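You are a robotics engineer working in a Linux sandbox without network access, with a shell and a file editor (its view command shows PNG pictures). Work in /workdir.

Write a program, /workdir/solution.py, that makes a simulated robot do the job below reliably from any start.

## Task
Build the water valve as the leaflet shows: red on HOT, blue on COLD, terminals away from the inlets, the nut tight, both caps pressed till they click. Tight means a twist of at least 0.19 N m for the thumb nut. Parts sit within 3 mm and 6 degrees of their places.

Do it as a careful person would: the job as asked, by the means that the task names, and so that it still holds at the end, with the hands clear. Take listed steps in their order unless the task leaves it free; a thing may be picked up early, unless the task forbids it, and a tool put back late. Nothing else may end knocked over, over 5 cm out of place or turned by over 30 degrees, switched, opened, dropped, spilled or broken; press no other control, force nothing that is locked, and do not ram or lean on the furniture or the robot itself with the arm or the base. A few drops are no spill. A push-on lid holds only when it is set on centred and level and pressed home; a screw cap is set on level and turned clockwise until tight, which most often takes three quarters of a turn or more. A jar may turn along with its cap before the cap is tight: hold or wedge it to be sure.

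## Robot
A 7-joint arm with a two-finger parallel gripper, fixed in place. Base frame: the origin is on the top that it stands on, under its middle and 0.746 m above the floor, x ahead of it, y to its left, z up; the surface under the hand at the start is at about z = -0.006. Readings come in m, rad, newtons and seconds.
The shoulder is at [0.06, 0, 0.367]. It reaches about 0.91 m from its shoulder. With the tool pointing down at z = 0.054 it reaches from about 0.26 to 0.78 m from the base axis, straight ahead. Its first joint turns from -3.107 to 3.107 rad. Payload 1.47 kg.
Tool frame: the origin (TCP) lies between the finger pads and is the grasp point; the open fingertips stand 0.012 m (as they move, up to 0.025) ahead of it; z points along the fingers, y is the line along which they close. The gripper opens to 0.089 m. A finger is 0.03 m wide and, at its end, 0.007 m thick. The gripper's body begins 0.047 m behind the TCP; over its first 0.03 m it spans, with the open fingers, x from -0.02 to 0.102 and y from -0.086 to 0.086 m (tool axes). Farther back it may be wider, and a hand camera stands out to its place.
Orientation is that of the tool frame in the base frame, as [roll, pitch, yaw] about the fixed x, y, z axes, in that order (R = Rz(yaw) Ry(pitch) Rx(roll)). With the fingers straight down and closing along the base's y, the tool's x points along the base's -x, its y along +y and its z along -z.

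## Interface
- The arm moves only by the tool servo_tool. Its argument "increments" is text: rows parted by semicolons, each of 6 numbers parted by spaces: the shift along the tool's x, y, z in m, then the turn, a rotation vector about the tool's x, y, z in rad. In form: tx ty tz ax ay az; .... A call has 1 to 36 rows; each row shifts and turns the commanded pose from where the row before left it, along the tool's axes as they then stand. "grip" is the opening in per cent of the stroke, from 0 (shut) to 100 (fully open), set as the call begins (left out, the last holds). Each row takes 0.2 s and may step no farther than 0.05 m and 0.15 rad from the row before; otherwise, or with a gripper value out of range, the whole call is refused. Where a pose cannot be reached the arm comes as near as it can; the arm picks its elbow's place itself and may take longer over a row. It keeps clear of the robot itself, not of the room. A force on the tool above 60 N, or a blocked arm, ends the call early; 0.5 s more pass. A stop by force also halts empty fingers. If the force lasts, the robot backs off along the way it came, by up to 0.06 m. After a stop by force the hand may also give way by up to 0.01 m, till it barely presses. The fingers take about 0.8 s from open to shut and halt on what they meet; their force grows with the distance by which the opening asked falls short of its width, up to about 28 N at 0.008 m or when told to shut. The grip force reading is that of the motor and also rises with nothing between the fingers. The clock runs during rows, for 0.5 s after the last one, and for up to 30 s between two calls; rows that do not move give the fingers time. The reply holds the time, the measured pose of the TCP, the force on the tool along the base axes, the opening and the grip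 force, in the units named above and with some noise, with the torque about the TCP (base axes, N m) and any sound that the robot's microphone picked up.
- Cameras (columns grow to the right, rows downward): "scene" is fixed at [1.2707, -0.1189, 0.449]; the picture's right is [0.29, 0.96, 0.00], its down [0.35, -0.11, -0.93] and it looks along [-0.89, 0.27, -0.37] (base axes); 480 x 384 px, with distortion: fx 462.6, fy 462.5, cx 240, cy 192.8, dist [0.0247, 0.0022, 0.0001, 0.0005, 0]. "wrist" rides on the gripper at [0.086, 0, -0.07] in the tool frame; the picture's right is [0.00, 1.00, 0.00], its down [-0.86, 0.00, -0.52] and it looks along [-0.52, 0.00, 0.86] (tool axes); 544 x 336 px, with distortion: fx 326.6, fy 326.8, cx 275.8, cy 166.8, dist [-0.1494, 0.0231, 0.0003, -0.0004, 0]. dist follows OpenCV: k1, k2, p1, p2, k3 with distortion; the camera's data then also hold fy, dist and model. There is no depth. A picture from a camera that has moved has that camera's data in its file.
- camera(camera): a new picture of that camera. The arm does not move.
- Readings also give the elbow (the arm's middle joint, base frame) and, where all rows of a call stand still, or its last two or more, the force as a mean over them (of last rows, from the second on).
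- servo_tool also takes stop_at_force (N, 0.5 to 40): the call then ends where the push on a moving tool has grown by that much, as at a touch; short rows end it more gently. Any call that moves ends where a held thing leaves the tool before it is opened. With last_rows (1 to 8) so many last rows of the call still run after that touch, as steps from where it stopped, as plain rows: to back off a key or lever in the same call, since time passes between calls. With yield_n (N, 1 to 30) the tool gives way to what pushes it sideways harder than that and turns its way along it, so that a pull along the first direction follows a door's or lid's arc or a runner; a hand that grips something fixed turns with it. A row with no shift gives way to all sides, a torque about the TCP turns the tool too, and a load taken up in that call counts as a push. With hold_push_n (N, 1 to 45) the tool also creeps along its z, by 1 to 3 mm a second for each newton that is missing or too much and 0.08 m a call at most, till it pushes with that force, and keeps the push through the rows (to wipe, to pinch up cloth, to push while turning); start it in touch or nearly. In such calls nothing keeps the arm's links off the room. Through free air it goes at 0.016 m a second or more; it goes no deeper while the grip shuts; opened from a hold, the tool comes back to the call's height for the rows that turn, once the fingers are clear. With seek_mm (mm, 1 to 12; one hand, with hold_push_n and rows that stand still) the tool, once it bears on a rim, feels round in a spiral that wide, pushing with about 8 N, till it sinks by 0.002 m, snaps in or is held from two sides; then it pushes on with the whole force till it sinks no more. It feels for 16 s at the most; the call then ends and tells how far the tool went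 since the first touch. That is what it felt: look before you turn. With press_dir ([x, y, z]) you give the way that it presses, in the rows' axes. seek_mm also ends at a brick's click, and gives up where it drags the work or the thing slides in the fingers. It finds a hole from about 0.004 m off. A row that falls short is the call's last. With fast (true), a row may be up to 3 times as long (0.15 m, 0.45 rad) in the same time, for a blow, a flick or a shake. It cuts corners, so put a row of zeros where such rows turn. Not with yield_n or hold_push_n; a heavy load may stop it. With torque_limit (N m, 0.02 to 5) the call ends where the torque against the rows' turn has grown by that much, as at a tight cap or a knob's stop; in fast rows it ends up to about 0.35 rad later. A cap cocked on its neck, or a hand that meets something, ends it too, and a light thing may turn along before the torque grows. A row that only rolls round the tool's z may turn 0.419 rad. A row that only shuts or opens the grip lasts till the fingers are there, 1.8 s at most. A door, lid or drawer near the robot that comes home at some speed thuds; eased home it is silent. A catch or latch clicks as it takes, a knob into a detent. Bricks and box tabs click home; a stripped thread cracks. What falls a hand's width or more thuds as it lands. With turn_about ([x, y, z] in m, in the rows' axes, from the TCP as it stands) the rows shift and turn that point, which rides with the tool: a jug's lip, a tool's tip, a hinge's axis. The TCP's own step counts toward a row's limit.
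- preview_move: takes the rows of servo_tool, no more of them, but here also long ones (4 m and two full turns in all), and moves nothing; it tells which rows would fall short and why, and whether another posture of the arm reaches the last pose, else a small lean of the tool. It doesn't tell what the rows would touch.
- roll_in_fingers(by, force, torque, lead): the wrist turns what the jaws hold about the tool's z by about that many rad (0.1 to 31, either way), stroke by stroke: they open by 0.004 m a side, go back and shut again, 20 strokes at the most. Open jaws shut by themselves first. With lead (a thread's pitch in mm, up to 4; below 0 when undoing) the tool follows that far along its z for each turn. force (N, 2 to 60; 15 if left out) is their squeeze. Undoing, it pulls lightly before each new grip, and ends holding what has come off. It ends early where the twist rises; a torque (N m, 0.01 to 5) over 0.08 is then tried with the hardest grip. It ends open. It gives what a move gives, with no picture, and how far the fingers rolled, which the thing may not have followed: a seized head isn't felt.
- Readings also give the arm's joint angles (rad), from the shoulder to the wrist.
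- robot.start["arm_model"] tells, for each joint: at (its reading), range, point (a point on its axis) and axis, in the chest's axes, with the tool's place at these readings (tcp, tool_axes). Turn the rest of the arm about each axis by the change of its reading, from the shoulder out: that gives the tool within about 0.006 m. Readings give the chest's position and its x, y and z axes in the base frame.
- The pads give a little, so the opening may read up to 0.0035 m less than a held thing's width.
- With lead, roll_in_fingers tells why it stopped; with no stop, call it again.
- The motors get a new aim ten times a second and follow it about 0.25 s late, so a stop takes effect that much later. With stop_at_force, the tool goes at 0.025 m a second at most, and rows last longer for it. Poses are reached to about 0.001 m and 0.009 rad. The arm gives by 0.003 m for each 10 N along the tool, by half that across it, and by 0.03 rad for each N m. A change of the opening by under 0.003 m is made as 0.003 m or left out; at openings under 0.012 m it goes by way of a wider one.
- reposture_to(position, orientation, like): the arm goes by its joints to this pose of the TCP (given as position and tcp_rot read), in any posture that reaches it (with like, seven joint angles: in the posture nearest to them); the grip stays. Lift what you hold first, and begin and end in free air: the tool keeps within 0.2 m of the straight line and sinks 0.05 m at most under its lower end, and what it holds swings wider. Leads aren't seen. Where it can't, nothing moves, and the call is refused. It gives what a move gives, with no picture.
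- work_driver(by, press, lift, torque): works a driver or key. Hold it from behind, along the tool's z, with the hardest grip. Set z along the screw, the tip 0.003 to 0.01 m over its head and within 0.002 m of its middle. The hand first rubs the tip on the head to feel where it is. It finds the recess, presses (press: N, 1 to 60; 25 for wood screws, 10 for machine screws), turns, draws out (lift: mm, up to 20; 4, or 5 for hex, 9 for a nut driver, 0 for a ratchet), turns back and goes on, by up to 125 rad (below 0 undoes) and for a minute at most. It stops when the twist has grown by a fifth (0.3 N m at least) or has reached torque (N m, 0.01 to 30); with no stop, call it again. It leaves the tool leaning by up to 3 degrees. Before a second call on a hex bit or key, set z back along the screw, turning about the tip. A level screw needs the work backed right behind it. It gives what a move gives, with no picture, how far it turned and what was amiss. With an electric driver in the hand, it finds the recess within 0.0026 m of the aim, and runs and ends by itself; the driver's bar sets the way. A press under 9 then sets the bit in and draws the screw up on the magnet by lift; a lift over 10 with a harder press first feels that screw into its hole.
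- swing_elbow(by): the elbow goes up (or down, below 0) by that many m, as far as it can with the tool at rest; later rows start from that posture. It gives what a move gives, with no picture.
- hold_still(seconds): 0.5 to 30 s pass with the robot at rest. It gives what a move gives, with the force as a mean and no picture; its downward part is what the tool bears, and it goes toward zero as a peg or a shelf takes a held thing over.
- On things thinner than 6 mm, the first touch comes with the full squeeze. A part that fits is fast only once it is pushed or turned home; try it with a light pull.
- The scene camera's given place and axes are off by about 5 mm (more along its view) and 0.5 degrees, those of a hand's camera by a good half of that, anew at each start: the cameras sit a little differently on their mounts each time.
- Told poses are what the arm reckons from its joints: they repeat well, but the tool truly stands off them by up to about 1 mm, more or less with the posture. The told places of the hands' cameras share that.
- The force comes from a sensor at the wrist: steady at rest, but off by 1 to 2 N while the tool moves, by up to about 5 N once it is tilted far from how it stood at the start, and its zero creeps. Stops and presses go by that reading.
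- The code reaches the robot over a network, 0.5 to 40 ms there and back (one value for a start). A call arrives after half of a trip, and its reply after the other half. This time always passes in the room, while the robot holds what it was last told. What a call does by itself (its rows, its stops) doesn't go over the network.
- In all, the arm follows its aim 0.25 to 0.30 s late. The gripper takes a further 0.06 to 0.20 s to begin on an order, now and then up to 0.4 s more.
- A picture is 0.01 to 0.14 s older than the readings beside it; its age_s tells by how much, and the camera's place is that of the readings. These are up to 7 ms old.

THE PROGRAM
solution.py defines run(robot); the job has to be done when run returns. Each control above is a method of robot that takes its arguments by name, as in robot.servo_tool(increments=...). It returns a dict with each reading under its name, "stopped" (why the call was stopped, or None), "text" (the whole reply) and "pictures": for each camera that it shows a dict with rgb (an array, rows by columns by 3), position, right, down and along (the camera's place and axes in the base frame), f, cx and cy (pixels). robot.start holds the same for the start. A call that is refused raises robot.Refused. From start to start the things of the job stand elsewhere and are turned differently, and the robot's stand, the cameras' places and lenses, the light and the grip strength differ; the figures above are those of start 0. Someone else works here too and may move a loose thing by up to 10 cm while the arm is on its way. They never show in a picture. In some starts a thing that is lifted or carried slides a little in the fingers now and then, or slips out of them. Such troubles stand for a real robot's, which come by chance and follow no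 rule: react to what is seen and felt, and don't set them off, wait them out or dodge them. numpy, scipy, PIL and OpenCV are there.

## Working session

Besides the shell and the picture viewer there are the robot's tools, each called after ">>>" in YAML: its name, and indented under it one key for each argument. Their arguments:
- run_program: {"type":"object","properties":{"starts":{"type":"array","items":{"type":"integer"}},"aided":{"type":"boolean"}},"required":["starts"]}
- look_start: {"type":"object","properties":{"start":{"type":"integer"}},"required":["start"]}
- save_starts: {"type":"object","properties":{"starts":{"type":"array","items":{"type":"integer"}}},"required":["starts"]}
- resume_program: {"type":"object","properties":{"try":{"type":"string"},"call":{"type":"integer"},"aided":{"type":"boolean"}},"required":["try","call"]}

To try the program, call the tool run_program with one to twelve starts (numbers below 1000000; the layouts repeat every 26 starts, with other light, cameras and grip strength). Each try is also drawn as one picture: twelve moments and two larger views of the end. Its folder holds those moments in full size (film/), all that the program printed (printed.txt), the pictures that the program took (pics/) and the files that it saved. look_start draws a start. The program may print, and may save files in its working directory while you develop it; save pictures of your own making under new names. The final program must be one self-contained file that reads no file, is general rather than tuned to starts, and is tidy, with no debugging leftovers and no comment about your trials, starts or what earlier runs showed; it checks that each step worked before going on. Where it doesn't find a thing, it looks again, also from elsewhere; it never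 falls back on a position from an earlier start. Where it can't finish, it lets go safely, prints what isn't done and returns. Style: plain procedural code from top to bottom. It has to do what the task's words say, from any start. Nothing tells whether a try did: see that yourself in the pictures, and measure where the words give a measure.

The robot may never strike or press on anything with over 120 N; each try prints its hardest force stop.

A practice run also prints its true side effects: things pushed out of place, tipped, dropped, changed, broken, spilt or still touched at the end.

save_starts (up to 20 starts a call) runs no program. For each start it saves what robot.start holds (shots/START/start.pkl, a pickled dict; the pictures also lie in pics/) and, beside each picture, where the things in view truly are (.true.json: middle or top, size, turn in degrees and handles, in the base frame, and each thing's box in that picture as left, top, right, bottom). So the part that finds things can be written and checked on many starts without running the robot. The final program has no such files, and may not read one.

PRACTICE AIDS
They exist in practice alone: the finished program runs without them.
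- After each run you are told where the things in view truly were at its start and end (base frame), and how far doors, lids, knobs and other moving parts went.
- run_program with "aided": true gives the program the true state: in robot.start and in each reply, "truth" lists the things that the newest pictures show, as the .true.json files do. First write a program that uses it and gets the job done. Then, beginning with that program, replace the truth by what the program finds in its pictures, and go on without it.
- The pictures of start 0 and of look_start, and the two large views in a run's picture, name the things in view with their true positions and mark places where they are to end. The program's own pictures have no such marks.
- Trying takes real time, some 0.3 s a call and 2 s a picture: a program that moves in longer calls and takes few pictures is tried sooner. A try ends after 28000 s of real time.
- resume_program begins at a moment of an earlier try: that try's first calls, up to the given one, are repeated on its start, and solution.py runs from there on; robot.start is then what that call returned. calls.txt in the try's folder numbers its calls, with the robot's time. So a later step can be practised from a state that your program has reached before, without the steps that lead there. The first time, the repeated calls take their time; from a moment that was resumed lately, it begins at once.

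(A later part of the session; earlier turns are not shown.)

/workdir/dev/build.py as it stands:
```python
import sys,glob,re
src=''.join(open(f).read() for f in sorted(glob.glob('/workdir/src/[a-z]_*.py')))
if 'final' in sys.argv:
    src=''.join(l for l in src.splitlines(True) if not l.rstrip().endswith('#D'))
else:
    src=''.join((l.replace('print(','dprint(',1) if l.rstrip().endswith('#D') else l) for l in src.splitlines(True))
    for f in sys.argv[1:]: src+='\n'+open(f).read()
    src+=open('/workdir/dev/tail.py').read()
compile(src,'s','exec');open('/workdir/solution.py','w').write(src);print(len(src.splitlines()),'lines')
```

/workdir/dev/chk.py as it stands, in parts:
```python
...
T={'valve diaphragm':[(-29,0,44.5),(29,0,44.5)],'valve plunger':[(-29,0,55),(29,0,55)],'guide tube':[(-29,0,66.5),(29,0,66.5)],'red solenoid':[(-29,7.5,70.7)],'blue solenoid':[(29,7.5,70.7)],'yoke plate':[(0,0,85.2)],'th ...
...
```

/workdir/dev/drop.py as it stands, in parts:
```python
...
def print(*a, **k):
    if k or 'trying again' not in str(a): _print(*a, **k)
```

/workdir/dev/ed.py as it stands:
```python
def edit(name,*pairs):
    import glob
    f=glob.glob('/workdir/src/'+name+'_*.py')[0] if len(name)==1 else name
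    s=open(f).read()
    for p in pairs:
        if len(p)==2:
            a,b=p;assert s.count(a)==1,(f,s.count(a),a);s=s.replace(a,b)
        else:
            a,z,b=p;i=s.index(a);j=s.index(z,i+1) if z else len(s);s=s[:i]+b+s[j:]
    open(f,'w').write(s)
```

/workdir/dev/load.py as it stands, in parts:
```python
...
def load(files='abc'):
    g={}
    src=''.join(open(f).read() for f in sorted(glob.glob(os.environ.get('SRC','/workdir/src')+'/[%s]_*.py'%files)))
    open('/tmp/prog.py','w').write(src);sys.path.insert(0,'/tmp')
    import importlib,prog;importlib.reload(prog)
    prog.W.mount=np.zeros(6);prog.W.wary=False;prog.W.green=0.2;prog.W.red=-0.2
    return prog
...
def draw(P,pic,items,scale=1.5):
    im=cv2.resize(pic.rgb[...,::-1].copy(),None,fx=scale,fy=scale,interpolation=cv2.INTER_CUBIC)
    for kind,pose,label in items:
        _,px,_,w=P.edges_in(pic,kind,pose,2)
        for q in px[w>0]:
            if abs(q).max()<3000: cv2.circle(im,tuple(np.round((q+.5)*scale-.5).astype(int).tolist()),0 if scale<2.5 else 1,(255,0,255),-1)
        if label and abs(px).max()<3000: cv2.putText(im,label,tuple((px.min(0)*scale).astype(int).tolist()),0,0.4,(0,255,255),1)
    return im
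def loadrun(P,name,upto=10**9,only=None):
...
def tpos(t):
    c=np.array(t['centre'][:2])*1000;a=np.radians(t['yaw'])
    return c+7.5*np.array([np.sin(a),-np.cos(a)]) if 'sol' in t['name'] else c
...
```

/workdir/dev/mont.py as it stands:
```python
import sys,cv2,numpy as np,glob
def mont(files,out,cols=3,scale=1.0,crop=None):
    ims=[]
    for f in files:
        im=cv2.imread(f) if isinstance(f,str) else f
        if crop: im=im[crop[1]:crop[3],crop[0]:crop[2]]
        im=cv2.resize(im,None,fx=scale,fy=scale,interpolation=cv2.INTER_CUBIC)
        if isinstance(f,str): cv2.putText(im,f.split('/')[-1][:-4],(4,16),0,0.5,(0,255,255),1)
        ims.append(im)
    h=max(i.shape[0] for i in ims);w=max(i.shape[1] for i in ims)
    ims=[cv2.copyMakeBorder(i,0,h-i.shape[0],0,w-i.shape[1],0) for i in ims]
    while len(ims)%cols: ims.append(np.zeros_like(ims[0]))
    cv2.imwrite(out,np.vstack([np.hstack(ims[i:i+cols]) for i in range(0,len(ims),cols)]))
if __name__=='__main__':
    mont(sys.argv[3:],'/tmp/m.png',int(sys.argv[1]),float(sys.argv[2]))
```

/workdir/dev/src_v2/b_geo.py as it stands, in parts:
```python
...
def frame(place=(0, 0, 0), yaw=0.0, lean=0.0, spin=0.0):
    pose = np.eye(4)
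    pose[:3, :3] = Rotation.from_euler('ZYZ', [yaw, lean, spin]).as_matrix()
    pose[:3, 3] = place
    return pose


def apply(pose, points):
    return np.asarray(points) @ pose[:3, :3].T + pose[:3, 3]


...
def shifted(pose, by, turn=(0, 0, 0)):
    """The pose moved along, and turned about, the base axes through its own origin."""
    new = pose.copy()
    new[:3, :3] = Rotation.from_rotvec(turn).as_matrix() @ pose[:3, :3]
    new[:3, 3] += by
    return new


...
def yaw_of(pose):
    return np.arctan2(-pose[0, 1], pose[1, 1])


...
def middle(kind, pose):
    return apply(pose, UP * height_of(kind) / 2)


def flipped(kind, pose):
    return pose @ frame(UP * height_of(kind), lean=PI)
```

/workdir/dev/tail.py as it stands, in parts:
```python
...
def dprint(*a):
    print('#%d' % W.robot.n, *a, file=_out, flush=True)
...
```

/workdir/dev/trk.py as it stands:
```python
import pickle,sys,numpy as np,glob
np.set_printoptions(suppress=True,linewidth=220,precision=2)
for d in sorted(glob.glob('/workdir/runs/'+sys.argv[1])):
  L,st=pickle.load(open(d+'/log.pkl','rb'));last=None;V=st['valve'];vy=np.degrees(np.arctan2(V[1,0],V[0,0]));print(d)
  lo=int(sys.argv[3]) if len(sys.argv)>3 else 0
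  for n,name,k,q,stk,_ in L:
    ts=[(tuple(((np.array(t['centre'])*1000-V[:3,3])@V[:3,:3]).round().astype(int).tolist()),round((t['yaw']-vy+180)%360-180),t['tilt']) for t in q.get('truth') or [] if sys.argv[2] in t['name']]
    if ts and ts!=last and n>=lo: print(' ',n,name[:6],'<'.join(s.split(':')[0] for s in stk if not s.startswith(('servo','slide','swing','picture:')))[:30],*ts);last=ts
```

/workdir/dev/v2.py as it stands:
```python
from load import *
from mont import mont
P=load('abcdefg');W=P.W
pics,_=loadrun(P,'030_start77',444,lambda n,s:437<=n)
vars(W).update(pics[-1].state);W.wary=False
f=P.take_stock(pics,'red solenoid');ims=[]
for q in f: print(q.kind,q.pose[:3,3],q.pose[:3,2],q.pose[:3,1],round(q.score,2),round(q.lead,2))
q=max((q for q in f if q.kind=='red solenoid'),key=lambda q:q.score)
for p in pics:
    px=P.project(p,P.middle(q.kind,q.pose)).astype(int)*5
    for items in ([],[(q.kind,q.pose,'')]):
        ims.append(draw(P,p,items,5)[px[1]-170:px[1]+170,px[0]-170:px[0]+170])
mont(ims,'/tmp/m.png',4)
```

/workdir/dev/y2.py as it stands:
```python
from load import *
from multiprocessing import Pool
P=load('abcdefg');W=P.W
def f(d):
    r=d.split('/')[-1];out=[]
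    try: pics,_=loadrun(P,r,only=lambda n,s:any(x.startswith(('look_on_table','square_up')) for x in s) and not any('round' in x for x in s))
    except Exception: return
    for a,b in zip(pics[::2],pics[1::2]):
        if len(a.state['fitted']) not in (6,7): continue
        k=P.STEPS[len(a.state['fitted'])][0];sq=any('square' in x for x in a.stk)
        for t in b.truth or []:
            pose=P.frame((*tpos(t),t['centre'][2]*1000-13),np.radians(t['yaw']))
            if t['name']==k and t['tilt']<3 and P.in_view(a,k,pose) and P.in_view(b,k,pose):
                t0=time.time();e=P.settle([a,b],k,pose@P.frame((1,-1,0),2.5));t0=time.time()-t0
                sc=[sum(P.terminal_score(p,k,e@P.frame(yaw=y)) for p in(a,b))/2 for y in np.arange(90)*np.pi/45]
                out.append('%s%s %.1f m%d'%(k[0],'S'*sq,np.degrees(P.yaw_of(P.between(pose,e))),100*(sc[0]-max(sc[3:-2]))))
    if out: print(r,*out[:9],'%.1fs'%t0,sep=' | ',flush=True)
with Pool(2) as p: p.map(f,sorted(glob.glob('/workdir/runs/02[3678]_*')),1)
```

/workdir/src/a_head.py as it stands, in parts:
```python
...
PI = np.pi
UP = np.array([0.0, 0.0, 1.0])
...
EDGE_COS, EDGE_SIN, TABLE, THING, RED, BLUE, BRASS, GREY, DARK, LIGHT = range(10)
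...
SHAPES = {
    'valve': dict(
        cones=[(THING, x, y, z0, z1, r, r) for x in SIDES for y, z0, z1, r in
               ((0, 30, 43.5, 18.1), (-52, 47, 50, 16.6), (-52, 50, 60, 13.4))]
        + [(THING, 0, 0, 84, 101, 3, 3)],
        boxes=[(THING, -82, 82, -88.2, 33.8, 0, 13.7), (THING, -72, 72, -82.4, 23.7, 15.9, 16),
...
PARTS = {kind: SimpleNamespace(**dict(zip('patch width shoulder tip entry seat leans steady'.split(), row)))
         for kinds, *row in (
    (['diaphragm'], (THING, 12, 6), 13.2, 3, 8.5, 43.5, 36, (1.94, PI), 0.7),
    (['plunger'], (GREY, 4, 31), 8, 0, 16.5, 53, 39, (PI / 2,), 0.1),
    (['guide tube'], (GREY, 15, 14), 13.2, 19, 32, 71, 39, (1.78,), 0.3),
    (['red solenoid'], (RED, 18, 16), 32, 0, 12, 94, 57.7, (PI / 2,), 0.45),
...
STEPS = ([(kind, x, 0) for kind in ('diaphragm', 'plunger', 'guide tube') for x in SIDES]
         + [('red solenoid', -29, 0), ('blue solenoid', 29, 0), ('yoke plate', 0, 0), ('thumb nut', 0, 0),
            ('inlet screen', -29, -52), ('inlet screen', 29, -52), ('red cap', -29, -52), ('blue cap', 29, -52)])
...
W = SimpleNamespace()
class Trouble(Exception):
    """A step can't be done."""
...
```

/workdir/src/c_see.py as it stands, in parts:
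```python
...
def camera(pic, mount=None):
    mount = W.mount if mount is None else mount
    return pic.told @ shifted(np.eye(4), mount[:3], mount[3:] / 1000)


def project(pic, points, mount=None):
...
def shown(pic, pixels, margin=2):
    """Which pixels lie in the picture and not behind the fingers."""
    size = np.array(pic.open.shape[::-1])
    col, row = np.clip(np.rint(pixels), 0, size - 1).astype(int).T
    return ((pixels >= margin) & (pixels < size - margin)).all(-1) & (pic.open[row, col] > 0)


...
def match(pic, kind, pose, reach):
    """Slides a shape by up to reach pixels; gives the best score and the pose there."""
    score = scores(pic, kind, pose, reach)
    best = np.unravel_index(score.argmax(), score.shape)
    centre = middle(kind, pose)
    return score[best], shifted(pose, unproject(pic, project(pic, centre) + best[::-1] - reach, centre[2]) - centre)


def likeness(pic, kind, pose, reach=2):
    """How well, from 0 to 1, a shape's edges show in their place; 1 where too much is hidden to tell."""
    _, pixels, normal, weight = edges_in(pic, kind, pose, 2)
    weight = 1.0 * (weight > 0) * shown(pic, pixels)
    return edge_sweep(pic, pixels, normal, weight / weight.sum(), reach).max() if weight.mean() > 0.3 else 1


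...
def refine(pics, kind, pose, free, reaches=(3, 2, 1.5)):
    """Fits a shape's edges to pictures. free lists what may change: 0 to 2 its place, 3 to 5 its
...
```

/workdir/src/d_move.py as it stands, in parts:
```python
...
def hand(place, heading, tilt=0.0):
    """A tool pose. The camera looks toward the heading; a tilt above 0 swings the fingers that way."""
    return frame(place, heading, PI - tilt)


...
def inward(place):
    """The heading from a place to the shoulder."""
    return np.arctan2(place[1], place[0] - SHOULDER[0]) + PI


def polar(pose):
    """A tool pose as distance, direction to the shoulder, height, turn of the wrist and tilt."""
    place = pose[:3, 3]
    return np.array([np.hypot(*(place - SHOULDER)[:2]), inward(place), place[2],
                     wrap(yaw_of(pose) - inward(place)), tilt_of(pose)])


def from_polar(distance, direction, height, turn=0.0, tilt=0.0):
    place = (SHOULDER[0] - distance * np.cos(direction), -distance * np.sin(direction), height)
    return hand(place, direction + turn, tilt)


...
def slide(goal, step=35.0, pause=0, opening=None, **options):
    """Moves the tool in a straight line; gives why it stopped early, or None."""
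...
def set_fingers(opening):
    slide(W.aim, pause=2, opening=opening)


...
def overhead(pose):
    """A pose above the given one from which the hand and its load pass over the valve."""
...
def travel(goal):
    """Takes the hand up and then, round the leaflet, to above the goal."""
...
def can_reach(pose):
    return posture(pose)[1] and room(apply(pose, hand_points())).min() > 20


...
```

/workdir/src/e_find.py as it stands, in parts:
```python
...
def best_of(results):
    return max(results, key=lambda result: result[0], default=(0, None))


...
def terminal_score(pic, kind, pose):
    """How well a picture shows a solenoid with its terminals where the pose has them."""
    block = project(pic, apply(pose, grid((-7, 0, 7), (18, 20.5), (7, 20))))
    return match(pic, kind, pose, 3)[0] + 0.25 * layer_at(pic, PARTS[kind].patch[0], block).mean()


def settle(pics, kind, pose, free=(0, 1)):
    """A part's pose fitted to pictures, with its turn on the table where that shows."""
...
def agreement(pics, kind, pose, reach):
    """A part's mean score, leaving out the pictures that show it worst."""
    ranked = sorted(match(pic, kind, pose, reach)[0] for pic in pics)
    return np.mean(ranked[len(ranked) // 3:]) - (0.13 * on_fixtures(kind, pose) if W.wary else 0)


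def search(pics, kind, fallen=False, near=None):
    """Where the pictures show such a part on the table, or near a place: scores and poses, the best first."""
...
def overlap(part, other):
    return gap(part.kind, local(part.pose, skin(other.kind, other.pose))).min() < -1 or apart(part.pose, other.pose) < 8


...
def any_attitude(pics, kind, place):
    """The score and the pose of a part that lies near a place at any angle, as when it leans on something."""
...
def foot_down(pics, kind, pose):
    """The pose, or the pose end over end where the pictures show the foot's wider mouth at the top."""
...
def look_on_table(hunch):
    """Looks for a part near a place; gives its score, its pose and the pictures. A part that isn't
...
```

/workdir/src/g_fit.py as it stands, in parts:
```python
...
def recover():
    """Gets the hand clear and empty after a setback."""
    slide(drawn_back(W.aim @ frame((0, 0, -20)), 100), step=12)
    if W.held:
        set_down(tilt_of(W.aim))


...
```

View /tmp/m.png

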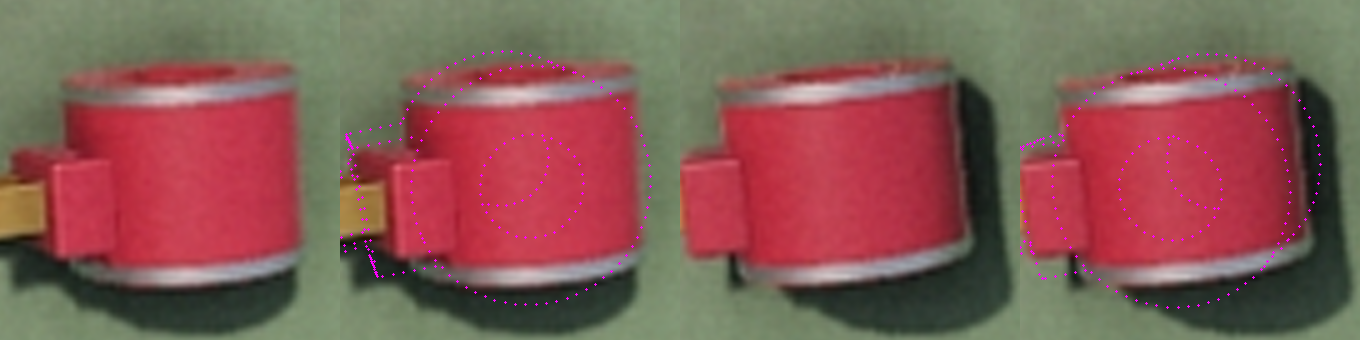

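```bash
cd /workdir/dev; cat > e.py <<'E'
from ed import edit
edit('e',("(-0.35, PI / 2, PI + 0.35)","np.linspace(-0.35, PI + 0.35, 7)"),
("        pose, steps = refine(","        pose = max(spun",'''        pose = refine(pics, kind, pose, free)
        spun = [pose @ frame(yaw=yaw) for yaw in np.arange(90) * PI / 45]
        spun = [other for other in spun if other[2, 1] > min(pose[2, 1], -0.35) - 0.05]
'''),
("""        part.lead = part.score - max((other.score for other in rivals if overlap(part, other) or overlap(other, part)), default=0)
""","""        score, part.rival = best_of((other.score, other.kind) for other in rivals if overlap(part, other) or overlap(other, part))
        part.lead = part.score - score
"""),
("part.score - part.lead > 0.55):","part.score - part.lead > 0.68):"),
("    print('  round', len(pics)","def look_on_valve",'''    print('  round', len(pics), round(float(score), 2), pose is not None and pose[:3, 2:].T.ravel())  #D
    if score:
        pose = settle(pics, kind, pose, (0, 1, 2))
    if score < 0.7 and len(pics) > 3:
        leaning_score, leaning = any_attitude(pics, kind, place)
        print('  any', round(float(leaning_score), 2), leaning is not None and leaning[:3, 2:].T.ravel())  #D
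        score, pose = best_of([(score, pose), (leaning_score - 0.05, leaning)])
    if not score or (part.rival not in (None, kind) and best_of(search(pics, part.rival, False, place))[0] > score + 0.03):
        return 0, None, pics
    return score, foot_down(pics, kind, pose), pics


'''))
E
python3 e.py; python3 v2.py; python3 chk.py '015*' '02[36]*' | grep -o "^[0-9_a-z]*\|'[0-9]*:[a-z_<]*'" | tr '\n' ' '; echo; sed -n '/DROP/,$p' ../runs/030_start75/dev.txt | grep -E "on valve|patch|grasp|SETB|held" | cut -c1-150 | head -22; python3 trk.py 030_start75 'blue sol' 360 | head -4
```

```text
red cap [ 512.19 -121.03   -8.  ] [0. 0. 1.] [0. 1. 0.] 0.56 0.01
red solenoid [ 512.84 -122.56   -8.  ] [0. 0. 1.] [0.08 1.   0.  ] 0.44 -0.12
red solenoid [ 526.7  -125.67    8.07] [-0.98  0.2   0.  ] [0.01 0.04 1.  ] 0.55 -0.01
015_start0 015_start4 015_start6 '114:travel<line_up<fit' '177:slide<take<fetch' 015_start9 '143:slide<travel<line_up' 023_start36 '109:slide<take<take' 023_start40 023_start41 023_start42 023_start43 023_start44 026_start45 '343:travel<line_up<fit' 026_start46 026_start47 '390:slide<take<fetch' 026_start48 026_start49 '297:slide<take<fetch' 026_start50 '332:slide<take<fetch' 026_start51 '299:slide<take<fetch' '346:slide<travel<line_up' '1122:slide<travel<line_up' '1363:slide<recover<do_step' 026_start54 
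#367 SETBACK it slipped out of the fingers
#396   patch [87. 33. 12.] 0.77
#396   patch [-30. -27.  48.] 0.51
#396   patch [ 42. -27.  39.] 0.34
#396 on valve yoke plate 0.0 [ 0.17 -0.96 -0.23 86.59 34.27 11.85]
#539   patch [87. 33. 15.] 0.76
#539   patch [-30. -24.  48.] 0.5
#539   patch [ 42. -27.  39.] 0.36
#539 on valve yoke plate 0.17 [  0.15   0.13   0.98  27.55 -24.24  47.68]
#547 SETBACK the fingers can not get at it
#683   patch [87. 33. 15.] 0.77
#683   patch [-30. -27.  48.] 0.53
#683   patch [ 42. -27.  39.] 0.35
#683 on valve yoke plate 0.17 [  0.21   0.16   0.96  27.08 -24.15  45.44]
/workdir/runs/030_start75
  360 servo_ take<take<fetch<do_step<do_ste ((30, 8, 72), 1, 0)
  365 servo_ set_fingers<_drop<travel<line_ ((-7, -36, 59), -74, 108)
```

```bash
cd /workdir/dev; cat > v3.py <<'E'
from load import *
from mont import mont
P=load('abcdefg');W=P.W
ims=[];k='red solenoid'
def setshape(x,y1,z0,z1,px,py,pz0,pz1):
    P.SHAPES[k]['boxes']=[(P.RED,-x,x,12,y1,z0,z1)]+[(None,c-.4,c+.4,y1-.2,py,pz0,pz1) for c in(-px,px)]
if len(sys.argv)>1: setshape(*map(float,sys.argv[1:]))
for r,a,b,flip in (('030_start77',376,411,1),('030_start77',318,323,0)):
    pics,_=loadrun(P,r,b,lambda n,s:a<=n)
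    pose=P.frame((692,200.7,W.table)) if flip else P.frame((755,188,W.table))
    if flip: pose=P.flipped(k,pose)
    pose=P.settle(pics,k,pose,(0,1))
    for p in pics[:10]:
        c=P.middle(k,pose);s=np.linalg.norm(c-p.told[:3,3])/326*4.4;px=(P.project(p,c)*s).astype(int)
        im=np.pad(draw(P,p,[(k,pose,'')],s),((200,200),(200,200),(0,0)))
        ims.append(im[px[1]+50:px[1]+350,px[0]+50:px[0]+350])
mont(ims,'/tmp/m.png',4)
E
python3 v3.py
```

```text
(no output)
```

View /tmp/m.png

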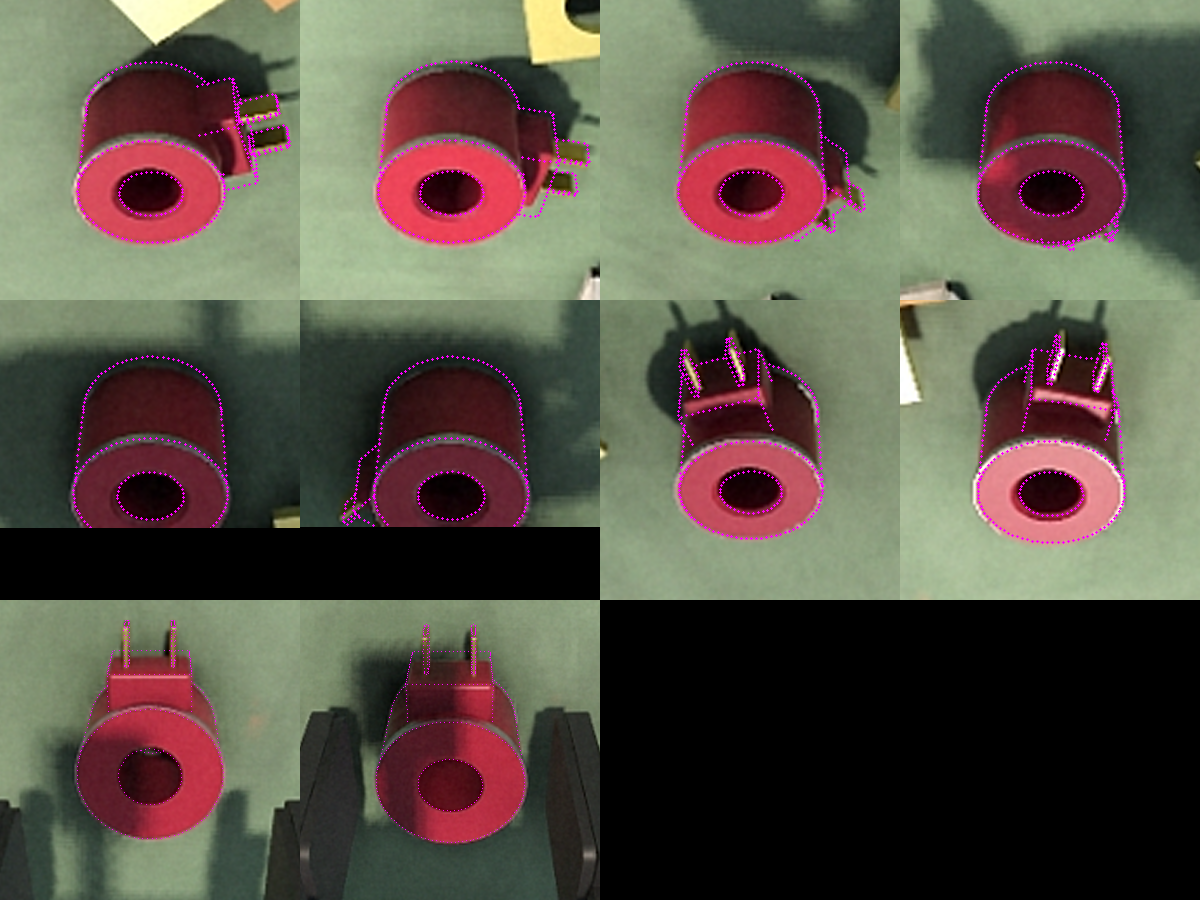

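```bash
cd /workdir/dev; cat > v4.py <<'E'
from load import *
P=load('abcdefg');W=P.W
k='red solenoid'
def setshape(x,y1,z0,z1,px,py,pz0,pz1):
    P.SHAPES[k]['boxes']=[(P.RED,-x,x,12,y1,z0,z1)]+[(None,c-.4,c+.4,y1-.2,py,pz0,pz1) for c in(-px,px)]
S=[]
for r,a,b,flip in (('030_start77',370,411,1),('030_start77',305,323,0)):
    pics,_=loadrun(P,r,b,lambda n,s:a<=n)
    pose=P.frame((692,200.7,W.table)) if flip else P.frame((755,188,W.table))
    if flip: pose=P.flipped(k,pose)
    S.append([pics,P.settle(pics,k,pose,(0,1,2))])
def f(v):
    setshape(*v);return np.mean([P.likeness(p,k,pose,0) for pics,pose in S for p in pics])
v=np.array([9,22.2,9,21.3,5.1,31,12,18.3]);print(f([9,22.2,5,21.3,5.1,31,10,16.4]),f(v))
for it in range(3):
    for i in range(8):
        ds=np.linspace(-1.5,1.5,13);sc=np.array([f(v+d*np.eye(8)[i]) for d in ds]);sc=np.convolve(np.pad(sc,1,'edge'),[1,2,1],'valid');v[i]+=ds[sc.argmax()]
    print(v,f(v))
    for s in S: s[1]=P.refine(s[0],k,s[1],(0,1,2,5))
E
python3 v4.py
```

```text
0.7284717043240865 0.7557987610499064
[ 8.75 21.95  9.   20.8   5.1  29.75 13.5  16.8 ] 0.779407266775767
[ 8.75 21.95 10.   20.8   5.1  28.25 15.   15.8 ] 0.7886517524719239
[ 8.75 21.95  9.5  21.05  5.1  26.75 16.5  17.3 ] 0.8005037347475688
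```

```bash
cd /workdir/dev; cat > e.py <<'E'
from ed import edit
edit('a',("[(colour, -9, 9, 12, 22.2, 5, 21.3)] + [(None, x - 0.4, x + 0.4, 22, 31, 10, 16.4)","[(colour, -9, 9, 12, 22.1, 9.5, 21.3)] + [(None, x - 0.4, x + 0.4, 22, 31, 12.4, 18.7)"),
("(RED, 18, 16), 32, 0, 12, 94, 57.7, (PI / 2,)","(RED, 18, 16), 32, 0, 12, 94, 57.7, (PI / 2, PI)"),
("(BLUE, 18, 16), 32, 0, 12, 94, 57.7, (PI / 2,)","(BLUE, 18, 16), 32, 0, 12, 94, 57.7, (PI / 2, PI)"))
E
python3 e.py; python3 v2.py; cp /tmp/m.png /tmp/m2.png; python3 v3.py; python3 -c "
import cv2,numpy as np
a=cv2.imread('/tmp/m.png');b=cv2.imread('/tmp/m2.png');a=np.hstack([a[:300,:600],a[300:600,600:900],a[600:900,:300]]);cv2.imwrite('/tmp/m.png',np.vstack([a,cv2.resize(b,(1200,300))]))"
```

```text
red cap [ 512.19 -121.03   -8.  ] [0. 0. 1.] [0. 1. 0.] 0.56 0.02
red solenoid [ 513.07 -122.47   -8.  ] [0. 0. 1.] [0.08 1.   0.  ] 0.44 -0.12
red solenoid [ 526.66 -125.55    7.99] [-0.98  0.21  0.  ] [0.05 0.23 0.97] 0.54 -0.02
```

View /tmp/m.png

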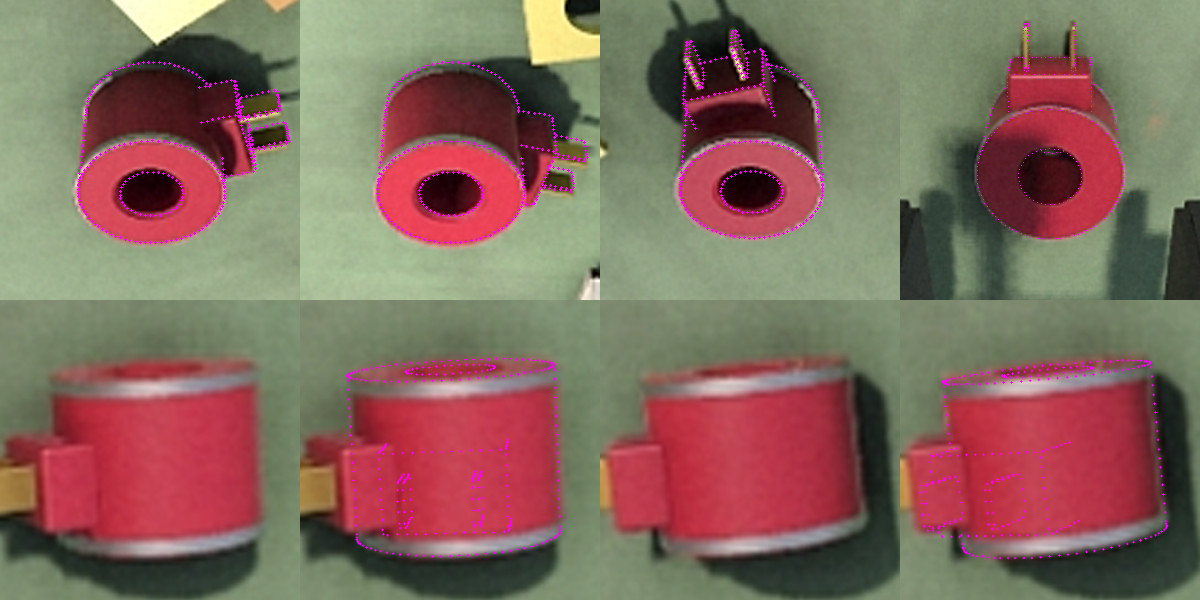

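```bash
cd /workdir/dev; cat > e.py <<'E'
from ed import edit
edit('e',("        spun = [pose @ frame(yaw=yaw) for yaw in np.arange(90) * PI / 45]\n","""        ends = [pose] if abs(pose[2, 2]) > 0.9 else [pose, flipped(kind, pose)]
        spun = [end @ frame(yaw=yaw) for end in ends for yaw in np.arange(90) * PI / 45]
"""),
("""    for pic in pics if mark else ():
""","""    if kind.endswith('solenoid'):
        evidence += 10 * (agreement(pics, kind, pose, 1) - agreement(pics, kind, flipped(kind, pose), 1))
        print('    block', round(float(evidence), 2))  #D
    for pic in pics if mark else ():
"""),
('''The pose, or the pose end over end where the pictures show the foot's wider mouth at the top."""''','''The pose, or the pose end over end where the pictures show the foot, with its wider mouth, at the top."""'''))
E
python3 e.py; python3 v2.py; cat > y3.py <<'E'
from load import *
from multiprocessing import Pool
import io,contextlib
P=load('abcdefg');W=P.W
# replays look_on_table for solenoids
def f(d):
    r=d.split('/')[-1];out=[]
    try: pics,_=loadrun(P,r,only=lambda n,s:any(x.startswith('look_on_table') for x in s))
    except Exception: return
    G=[]
    for p in pics:
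        rd=any('pictures_round' in x for x in p.stk)
        if not rd and (not G or len(G[-1])>=2): G.append([])
        G[-1].append(p)
    for g in G:
        if len(g[0].state['fitted']) not in (6,7): continue
        vars(W).update(g[0].state);W.wary=False;k=P.STEPS[len(W.fitted)][0]
        ts=[t for t in g[1].truth or [] if t['name']==k and all(P.shown(p,P.project(p,np.array(t['centre'])*1000),40) for p in g[:2])]
        if not ts or (ts[0]['tilt']<3 and len(g)==2 and 'all' not in sys.argv): continue
        t=ts[0];it=iter(g[:2]);P.picture_from=lambda pose:next(it);P.pictures_round=lambda *a:g[2:]
        b=io.StringIO()
        with contextlib.redirect_stdout(b): s,pose,_=P.look_on_table(P.SimpleNamespace(kind=k,pose=P.frame((*tpos(t),W.table)),score=1,lead=0))
        ev=[l.split()[1] for l in b.getvalue().splitlines() if l.split()[0] in('block','ends')][-2:]
        out.append('%d n%d t%d: %.2f '%(g[1].n,len(g),t['tilt'],s)+('t%d e%.1f %s'%(np.degrees(np.arccos(np.clip(pose[2,2],-1,1))),np.linalg.norm(P.apply(pose,(0,7.5,13))-np.array(t['centre'])*1000),'/'.join(ev)) if s else ''))
    if out: print(r,*out[:7],sep=' | ',flush=True)
with Pool(2) as p: p.map(f,sorted(glob.glob('/workdir/runs/'+sys.argv[1])),1)
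E
time python3 y3.py '0[23]*'; python3 y3.py '030*' all
```

```text
red cap [ 512.19 -121.03   -8.  ] [0. 0. 1.] [0. 1. 0.] 0.56 0.02
red solenoid [ 513.07 -122.47   -8.  ] [0. 0. 1.] [0.08 1.   0.  ] 0.44 -0.12
red solenoid [ 526.66 -125.55    7.99] [-0.98  0.21  0.  ] [0.05 0.23 0.97] 0.54 -0.02
026_start47 | 320 n6 t0: 0.70 t0 e2.5 0.8/1.34
026_start45 | 410 n7 t0: 0.80 t0 e0.8 0.23/0.86
026_start50 | 342 n6 t0: 0.80 t0 e1.7 0.19/0.91
026_start49 | 308 n4 t0: 0.81 t0 e0.7 0.47/0.74 | 350 n7 t0: 0.83 t0 e0.9 0.5/1.15
027_start50 | 414 n4 t0: 0.80 t0 e1.6 0.41/0.91
026_start51 | 624 n8 t0: 0.81 t0 e2.3 0.59/1.32
030_start77 | 337 n2 t180: 0.85 t179 e1.4 0.46/0.48 | 375 n10 t180: 0.83 t179 e0.7 0.85/2.03
028_start62 | 343 n2 t90: 0.60 t90 e4.1 0.51/0.51 | 381 n7 t90: 0.77 t90 e0.6 0.93/1.2 | 439 n7 t0: 0.79 t0 e0.7 0.47/1.26
030_start82 | 414 n6 t0: 0.75 t0 e0.7 0.56/1.25 | 498 n4 t0: 0.71 t0 e0.7 0.91/1.48 | 542 n8 t0: 0.80 t0 e1.4 0.46/1.16
030_start75 | 263 n2 t0: 0.81 t0 e1.2 1.04/1.47 | 305 n2 t0: 0.77 t0 e0.3 0.74/1.21
030_start76 | 263 n2 t0: 0.80 t0 e1.8 0.69/1.28 | 305 n2 t0: 0.65 t0 e1.4 0.71/1.25
030_start78 | 419 n2 t0: 0.82 t0 e0.7 0.93/1.36 | 481 n2 t0: 0.80 t0 e2.9 0.88/1.44
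030_start79 | 368 n2 t0: 0.72 t0 e1.3 -0.83/-1.61 | 410 n2 t0: 0.71 t0 e1.1 0.89/1.31
030_start77 | 311 n2 t0: 0.82 t0 e1.6 0.72/1.22 | 337 n2 t180: 0.85 t179 e1.4 0.46/0.48 | 375 n10 t180: 0.83 t179 e0.7 0.85/2.03
030_start81 | 329 n2 t0: 0.79 t0 e1.6 1.08/1.47 | 389 n2 t0: 0.83 t0 e0.7 1.2/1.25
030_start80 | 473 n2 t0: 0.81 t0 e1.1 -0.68/-1.32 | 533 n2 t0: 0.78 t0 e2.6 -0.67/-1.53
030_start82 | 346 n2 t0: 0.79 t0 e1.5 0.7/1.22 | 388 n2 t0: 0.69 t0 e2.1 0.92/1.4 | 414 n6 t0: 0.75 t0 e0.7 0.56/1.25 | 460 n2 t0: 0.66 t0 e4.3 0.17/-0.55 | 498 n4 t0: 0.71 t0 e0.7 0.91/1.48 | 542 n8 t0: 0.80 t0 e1.4 0.46/1.16
real	3m50.269s
user	6m33.014s
sys	0m2.377s
```

```bash
cd /workdir/dev; sed -i 's/94, 57.7, (PI \/ 2, PI)/94, 57.7, (PI \/ 2,)/' ../src/a_head.py; cat >> v2.py <<'E'
for e in (q.pose,P.flipped(q.kind,q.pose)):
    sp=[e@P.frame(yaw=y) for y in np.arange(-30,31,2)*np.pi/45]
    print((100*np.array([s[2,1] for s in sp])).astype(int))
    for p in pics: print((100*np.array([P.match(p,q.kind,s,3)[0] for s in sp])).astype(int))
    print((50*np.array([sum(P.terminal_score(p,q.kind,s) for p in pics) for s in sp])).astype(int))
E
python3 v2.py
```

```text
red cap [ 512.19 -121.03   -8.  ] [0. 0. 1.] [0. 1. 0.] 0.56 0.02
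red solenoid [ 513.07 -122.47   -8.  ] [0. 0. 1.] [0.08 1.   0.  ] 0.44 -0.12
red solenoid [ 526.66 -125.55    7.99] [-0.98  0.21  0.  ] [0.05 0.23 0.97] 0.54 -0.02
[-28 -15  -1  12  26  39  52  63  73  82  89  94  98  99  99  97  93  87  79  70  59  47  35  21   8  -5 -19 -33 -45 -57 -68]
[57 57 54 51 48 50 50 54 50 48 53 53 53 58 58 57 59 59 53 61 64 61 67 71 63 60 62 64 64 65 64]
[51 57 50 48 48 48 48 46 49 54 55 61 58 58 55 58 56 57 62 60 59 65 69 69 70 67 65 65 63 63 65]
[60 60 55 52 52 57 59 64 66 72 75 80 81 83 82 82 82 81 80 80 81 80 83 83 79 76 78 80 80 84 86]
[-68 -57 -45 -33 -19  -5   8  21  35  47  59  70  79  87  93  97  99  99  98  94  89  82  73  63  52  39  26  12  -1 -15 -28]
[60 59 57 58 55 51 51 50 51 50 49 51 51 53 55 55 57 56 51 48 49 43 45 48 47 49 47 51 55 54 55]
[63 62 60 61 59 59 58 55 55 50 49 51 50 48 52 53 53 57 57 58 56 51 47 43 42 44 45 47 49 54 51]
[83 80 75 75 71 67 67 65 67 66 67 71 71 73 77 79 80 81 79 76 73 68 63 60 55 54 52 51 54 57 59]
```

```bash
cd /workdir/dev; sed -i 's/grid((-7, 0, 7), (18, 20.5), (7, 20))/grid((-7, 0, 7), (17.5, 20), (12, 19))/' ../src/e_find.py; python3 v2.py | head -3; sed -i "s/'\/workdir\/runs\/02\[3678\]_\*'/'\/workdir\/runs\/02[678]_*'/" y2.py; python3 y2.py > /tmp/y2.txt; python3 - <<'E'
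import re,numpy as np
t=open('/tmp/y2.txt').read()
for S in ('','S'):
    v=np.array(re.findall(r'\| [rb]%s (\S+) m(\S+)'%S,t),float);print(S,len(v),v.mean(0),v.std(0),np.sort(abs(v[:,0]))[-4:],np.sort(v[:,1])[:4])
E
```

```text
red cap [ 512.19 -121.03   -8.  ] [0. 0. 1.] [0. 1. 0.] 0.56 -0.12
red solenoid [ 513.07 -122.62   -8.  ] [0. 0. 1.] [0.02 1.   0.  ] 0.44 -0.23
red solenoid [ 526.76 -125.65    7.99] [-0.98  0.21  0.  ] [0.2  0.96 0.22] 0.68 0.12
 66 [-0.06666667 15.01515152] [0.94889622 3.13577802] [2.  2.  2.3 2.3] [ 3.  7.  9. 11.]
S 53 [-0.51698113 14.22641509] [0.6848043  2.26242072] [1.4 1.7 2.  2.4] [ 6.  8.  9. 11.]
```

```bash
cd /workdir/dev; cat > juggle.py <<'E'
_rng = np.random.default_rng()
_do = do_step
_origin = {}
_take = take
def take(part, *a):
    _origin.setdefault(part.kind, part.pose[:3, 3].copy())
    _take(part, *a)
def fit(kind, seat):
    held = W.held
    slide(overhead(W.aim))
    pose = W.tool @ np.linalg.inv(held.grip)
    r = W.robot.camera(camera='wrist')
    ts = [(t['tilt'], round(float((t['yaw'] - np.degrees(yaw_of(pose)) + 180) % 360 - 180))) for t in r.get('truth') or [] if abs(t['centre'][2] * 1000 - middle(kind, pose)[2]) < 10 and t['name'] != 'leaflet']
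    dprint('DONE', kind, ts, W.reply['time_s'])
    o = _origin[kind]
    where = polar(hand(o, inward(o)))
    where[0] = np.clip(where[0], 300, 680); where[2] = W.table + _rng.uniform(100, 170)
    goal = from_polar(*where)
    travel(goal)
    turned = goal @ frame(yaw=_rng.uniform(-1, 1), lean=_rng.uniform(-.7, .5), spin=0)
    slide(turned if can_reach(turned) else goal)
    W.held = None; set_fingers(held.width + 14); slide(shifted(goal, 20 * UP)); W.held = held
    dprint('DROP', kind)
    with suppress(Setback):
        set_fingers(0)
    recover()
def do_step(kind, seat):
    for kind in _rng.permutation(['red solenoid', 'blue solenoid']).tolist() + [str(_rng.choice(['yoke plate', 'thumb nut', 'yoke plate', 'red cap']))]:
        for _ in range(4 if 'sol' in kind else 3):
            if W.reply['time_s'] > 1350: break
            try: _do(kind, W.valve @ frame(({'r': -29, 'b': 29}.get(kind[0], 0), 0, PARTS[kind].seat)))
            except Trouble as why:
                print('FAILED', kind, why, W.robot.n); break
    raise Trouble('end')
_print = print
def print(*a, **k):
    if k or 'Stopped' not in str(a): _print(*a, **k)
E
python3 build.py juggle.py
```

```text
1574 lines
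```

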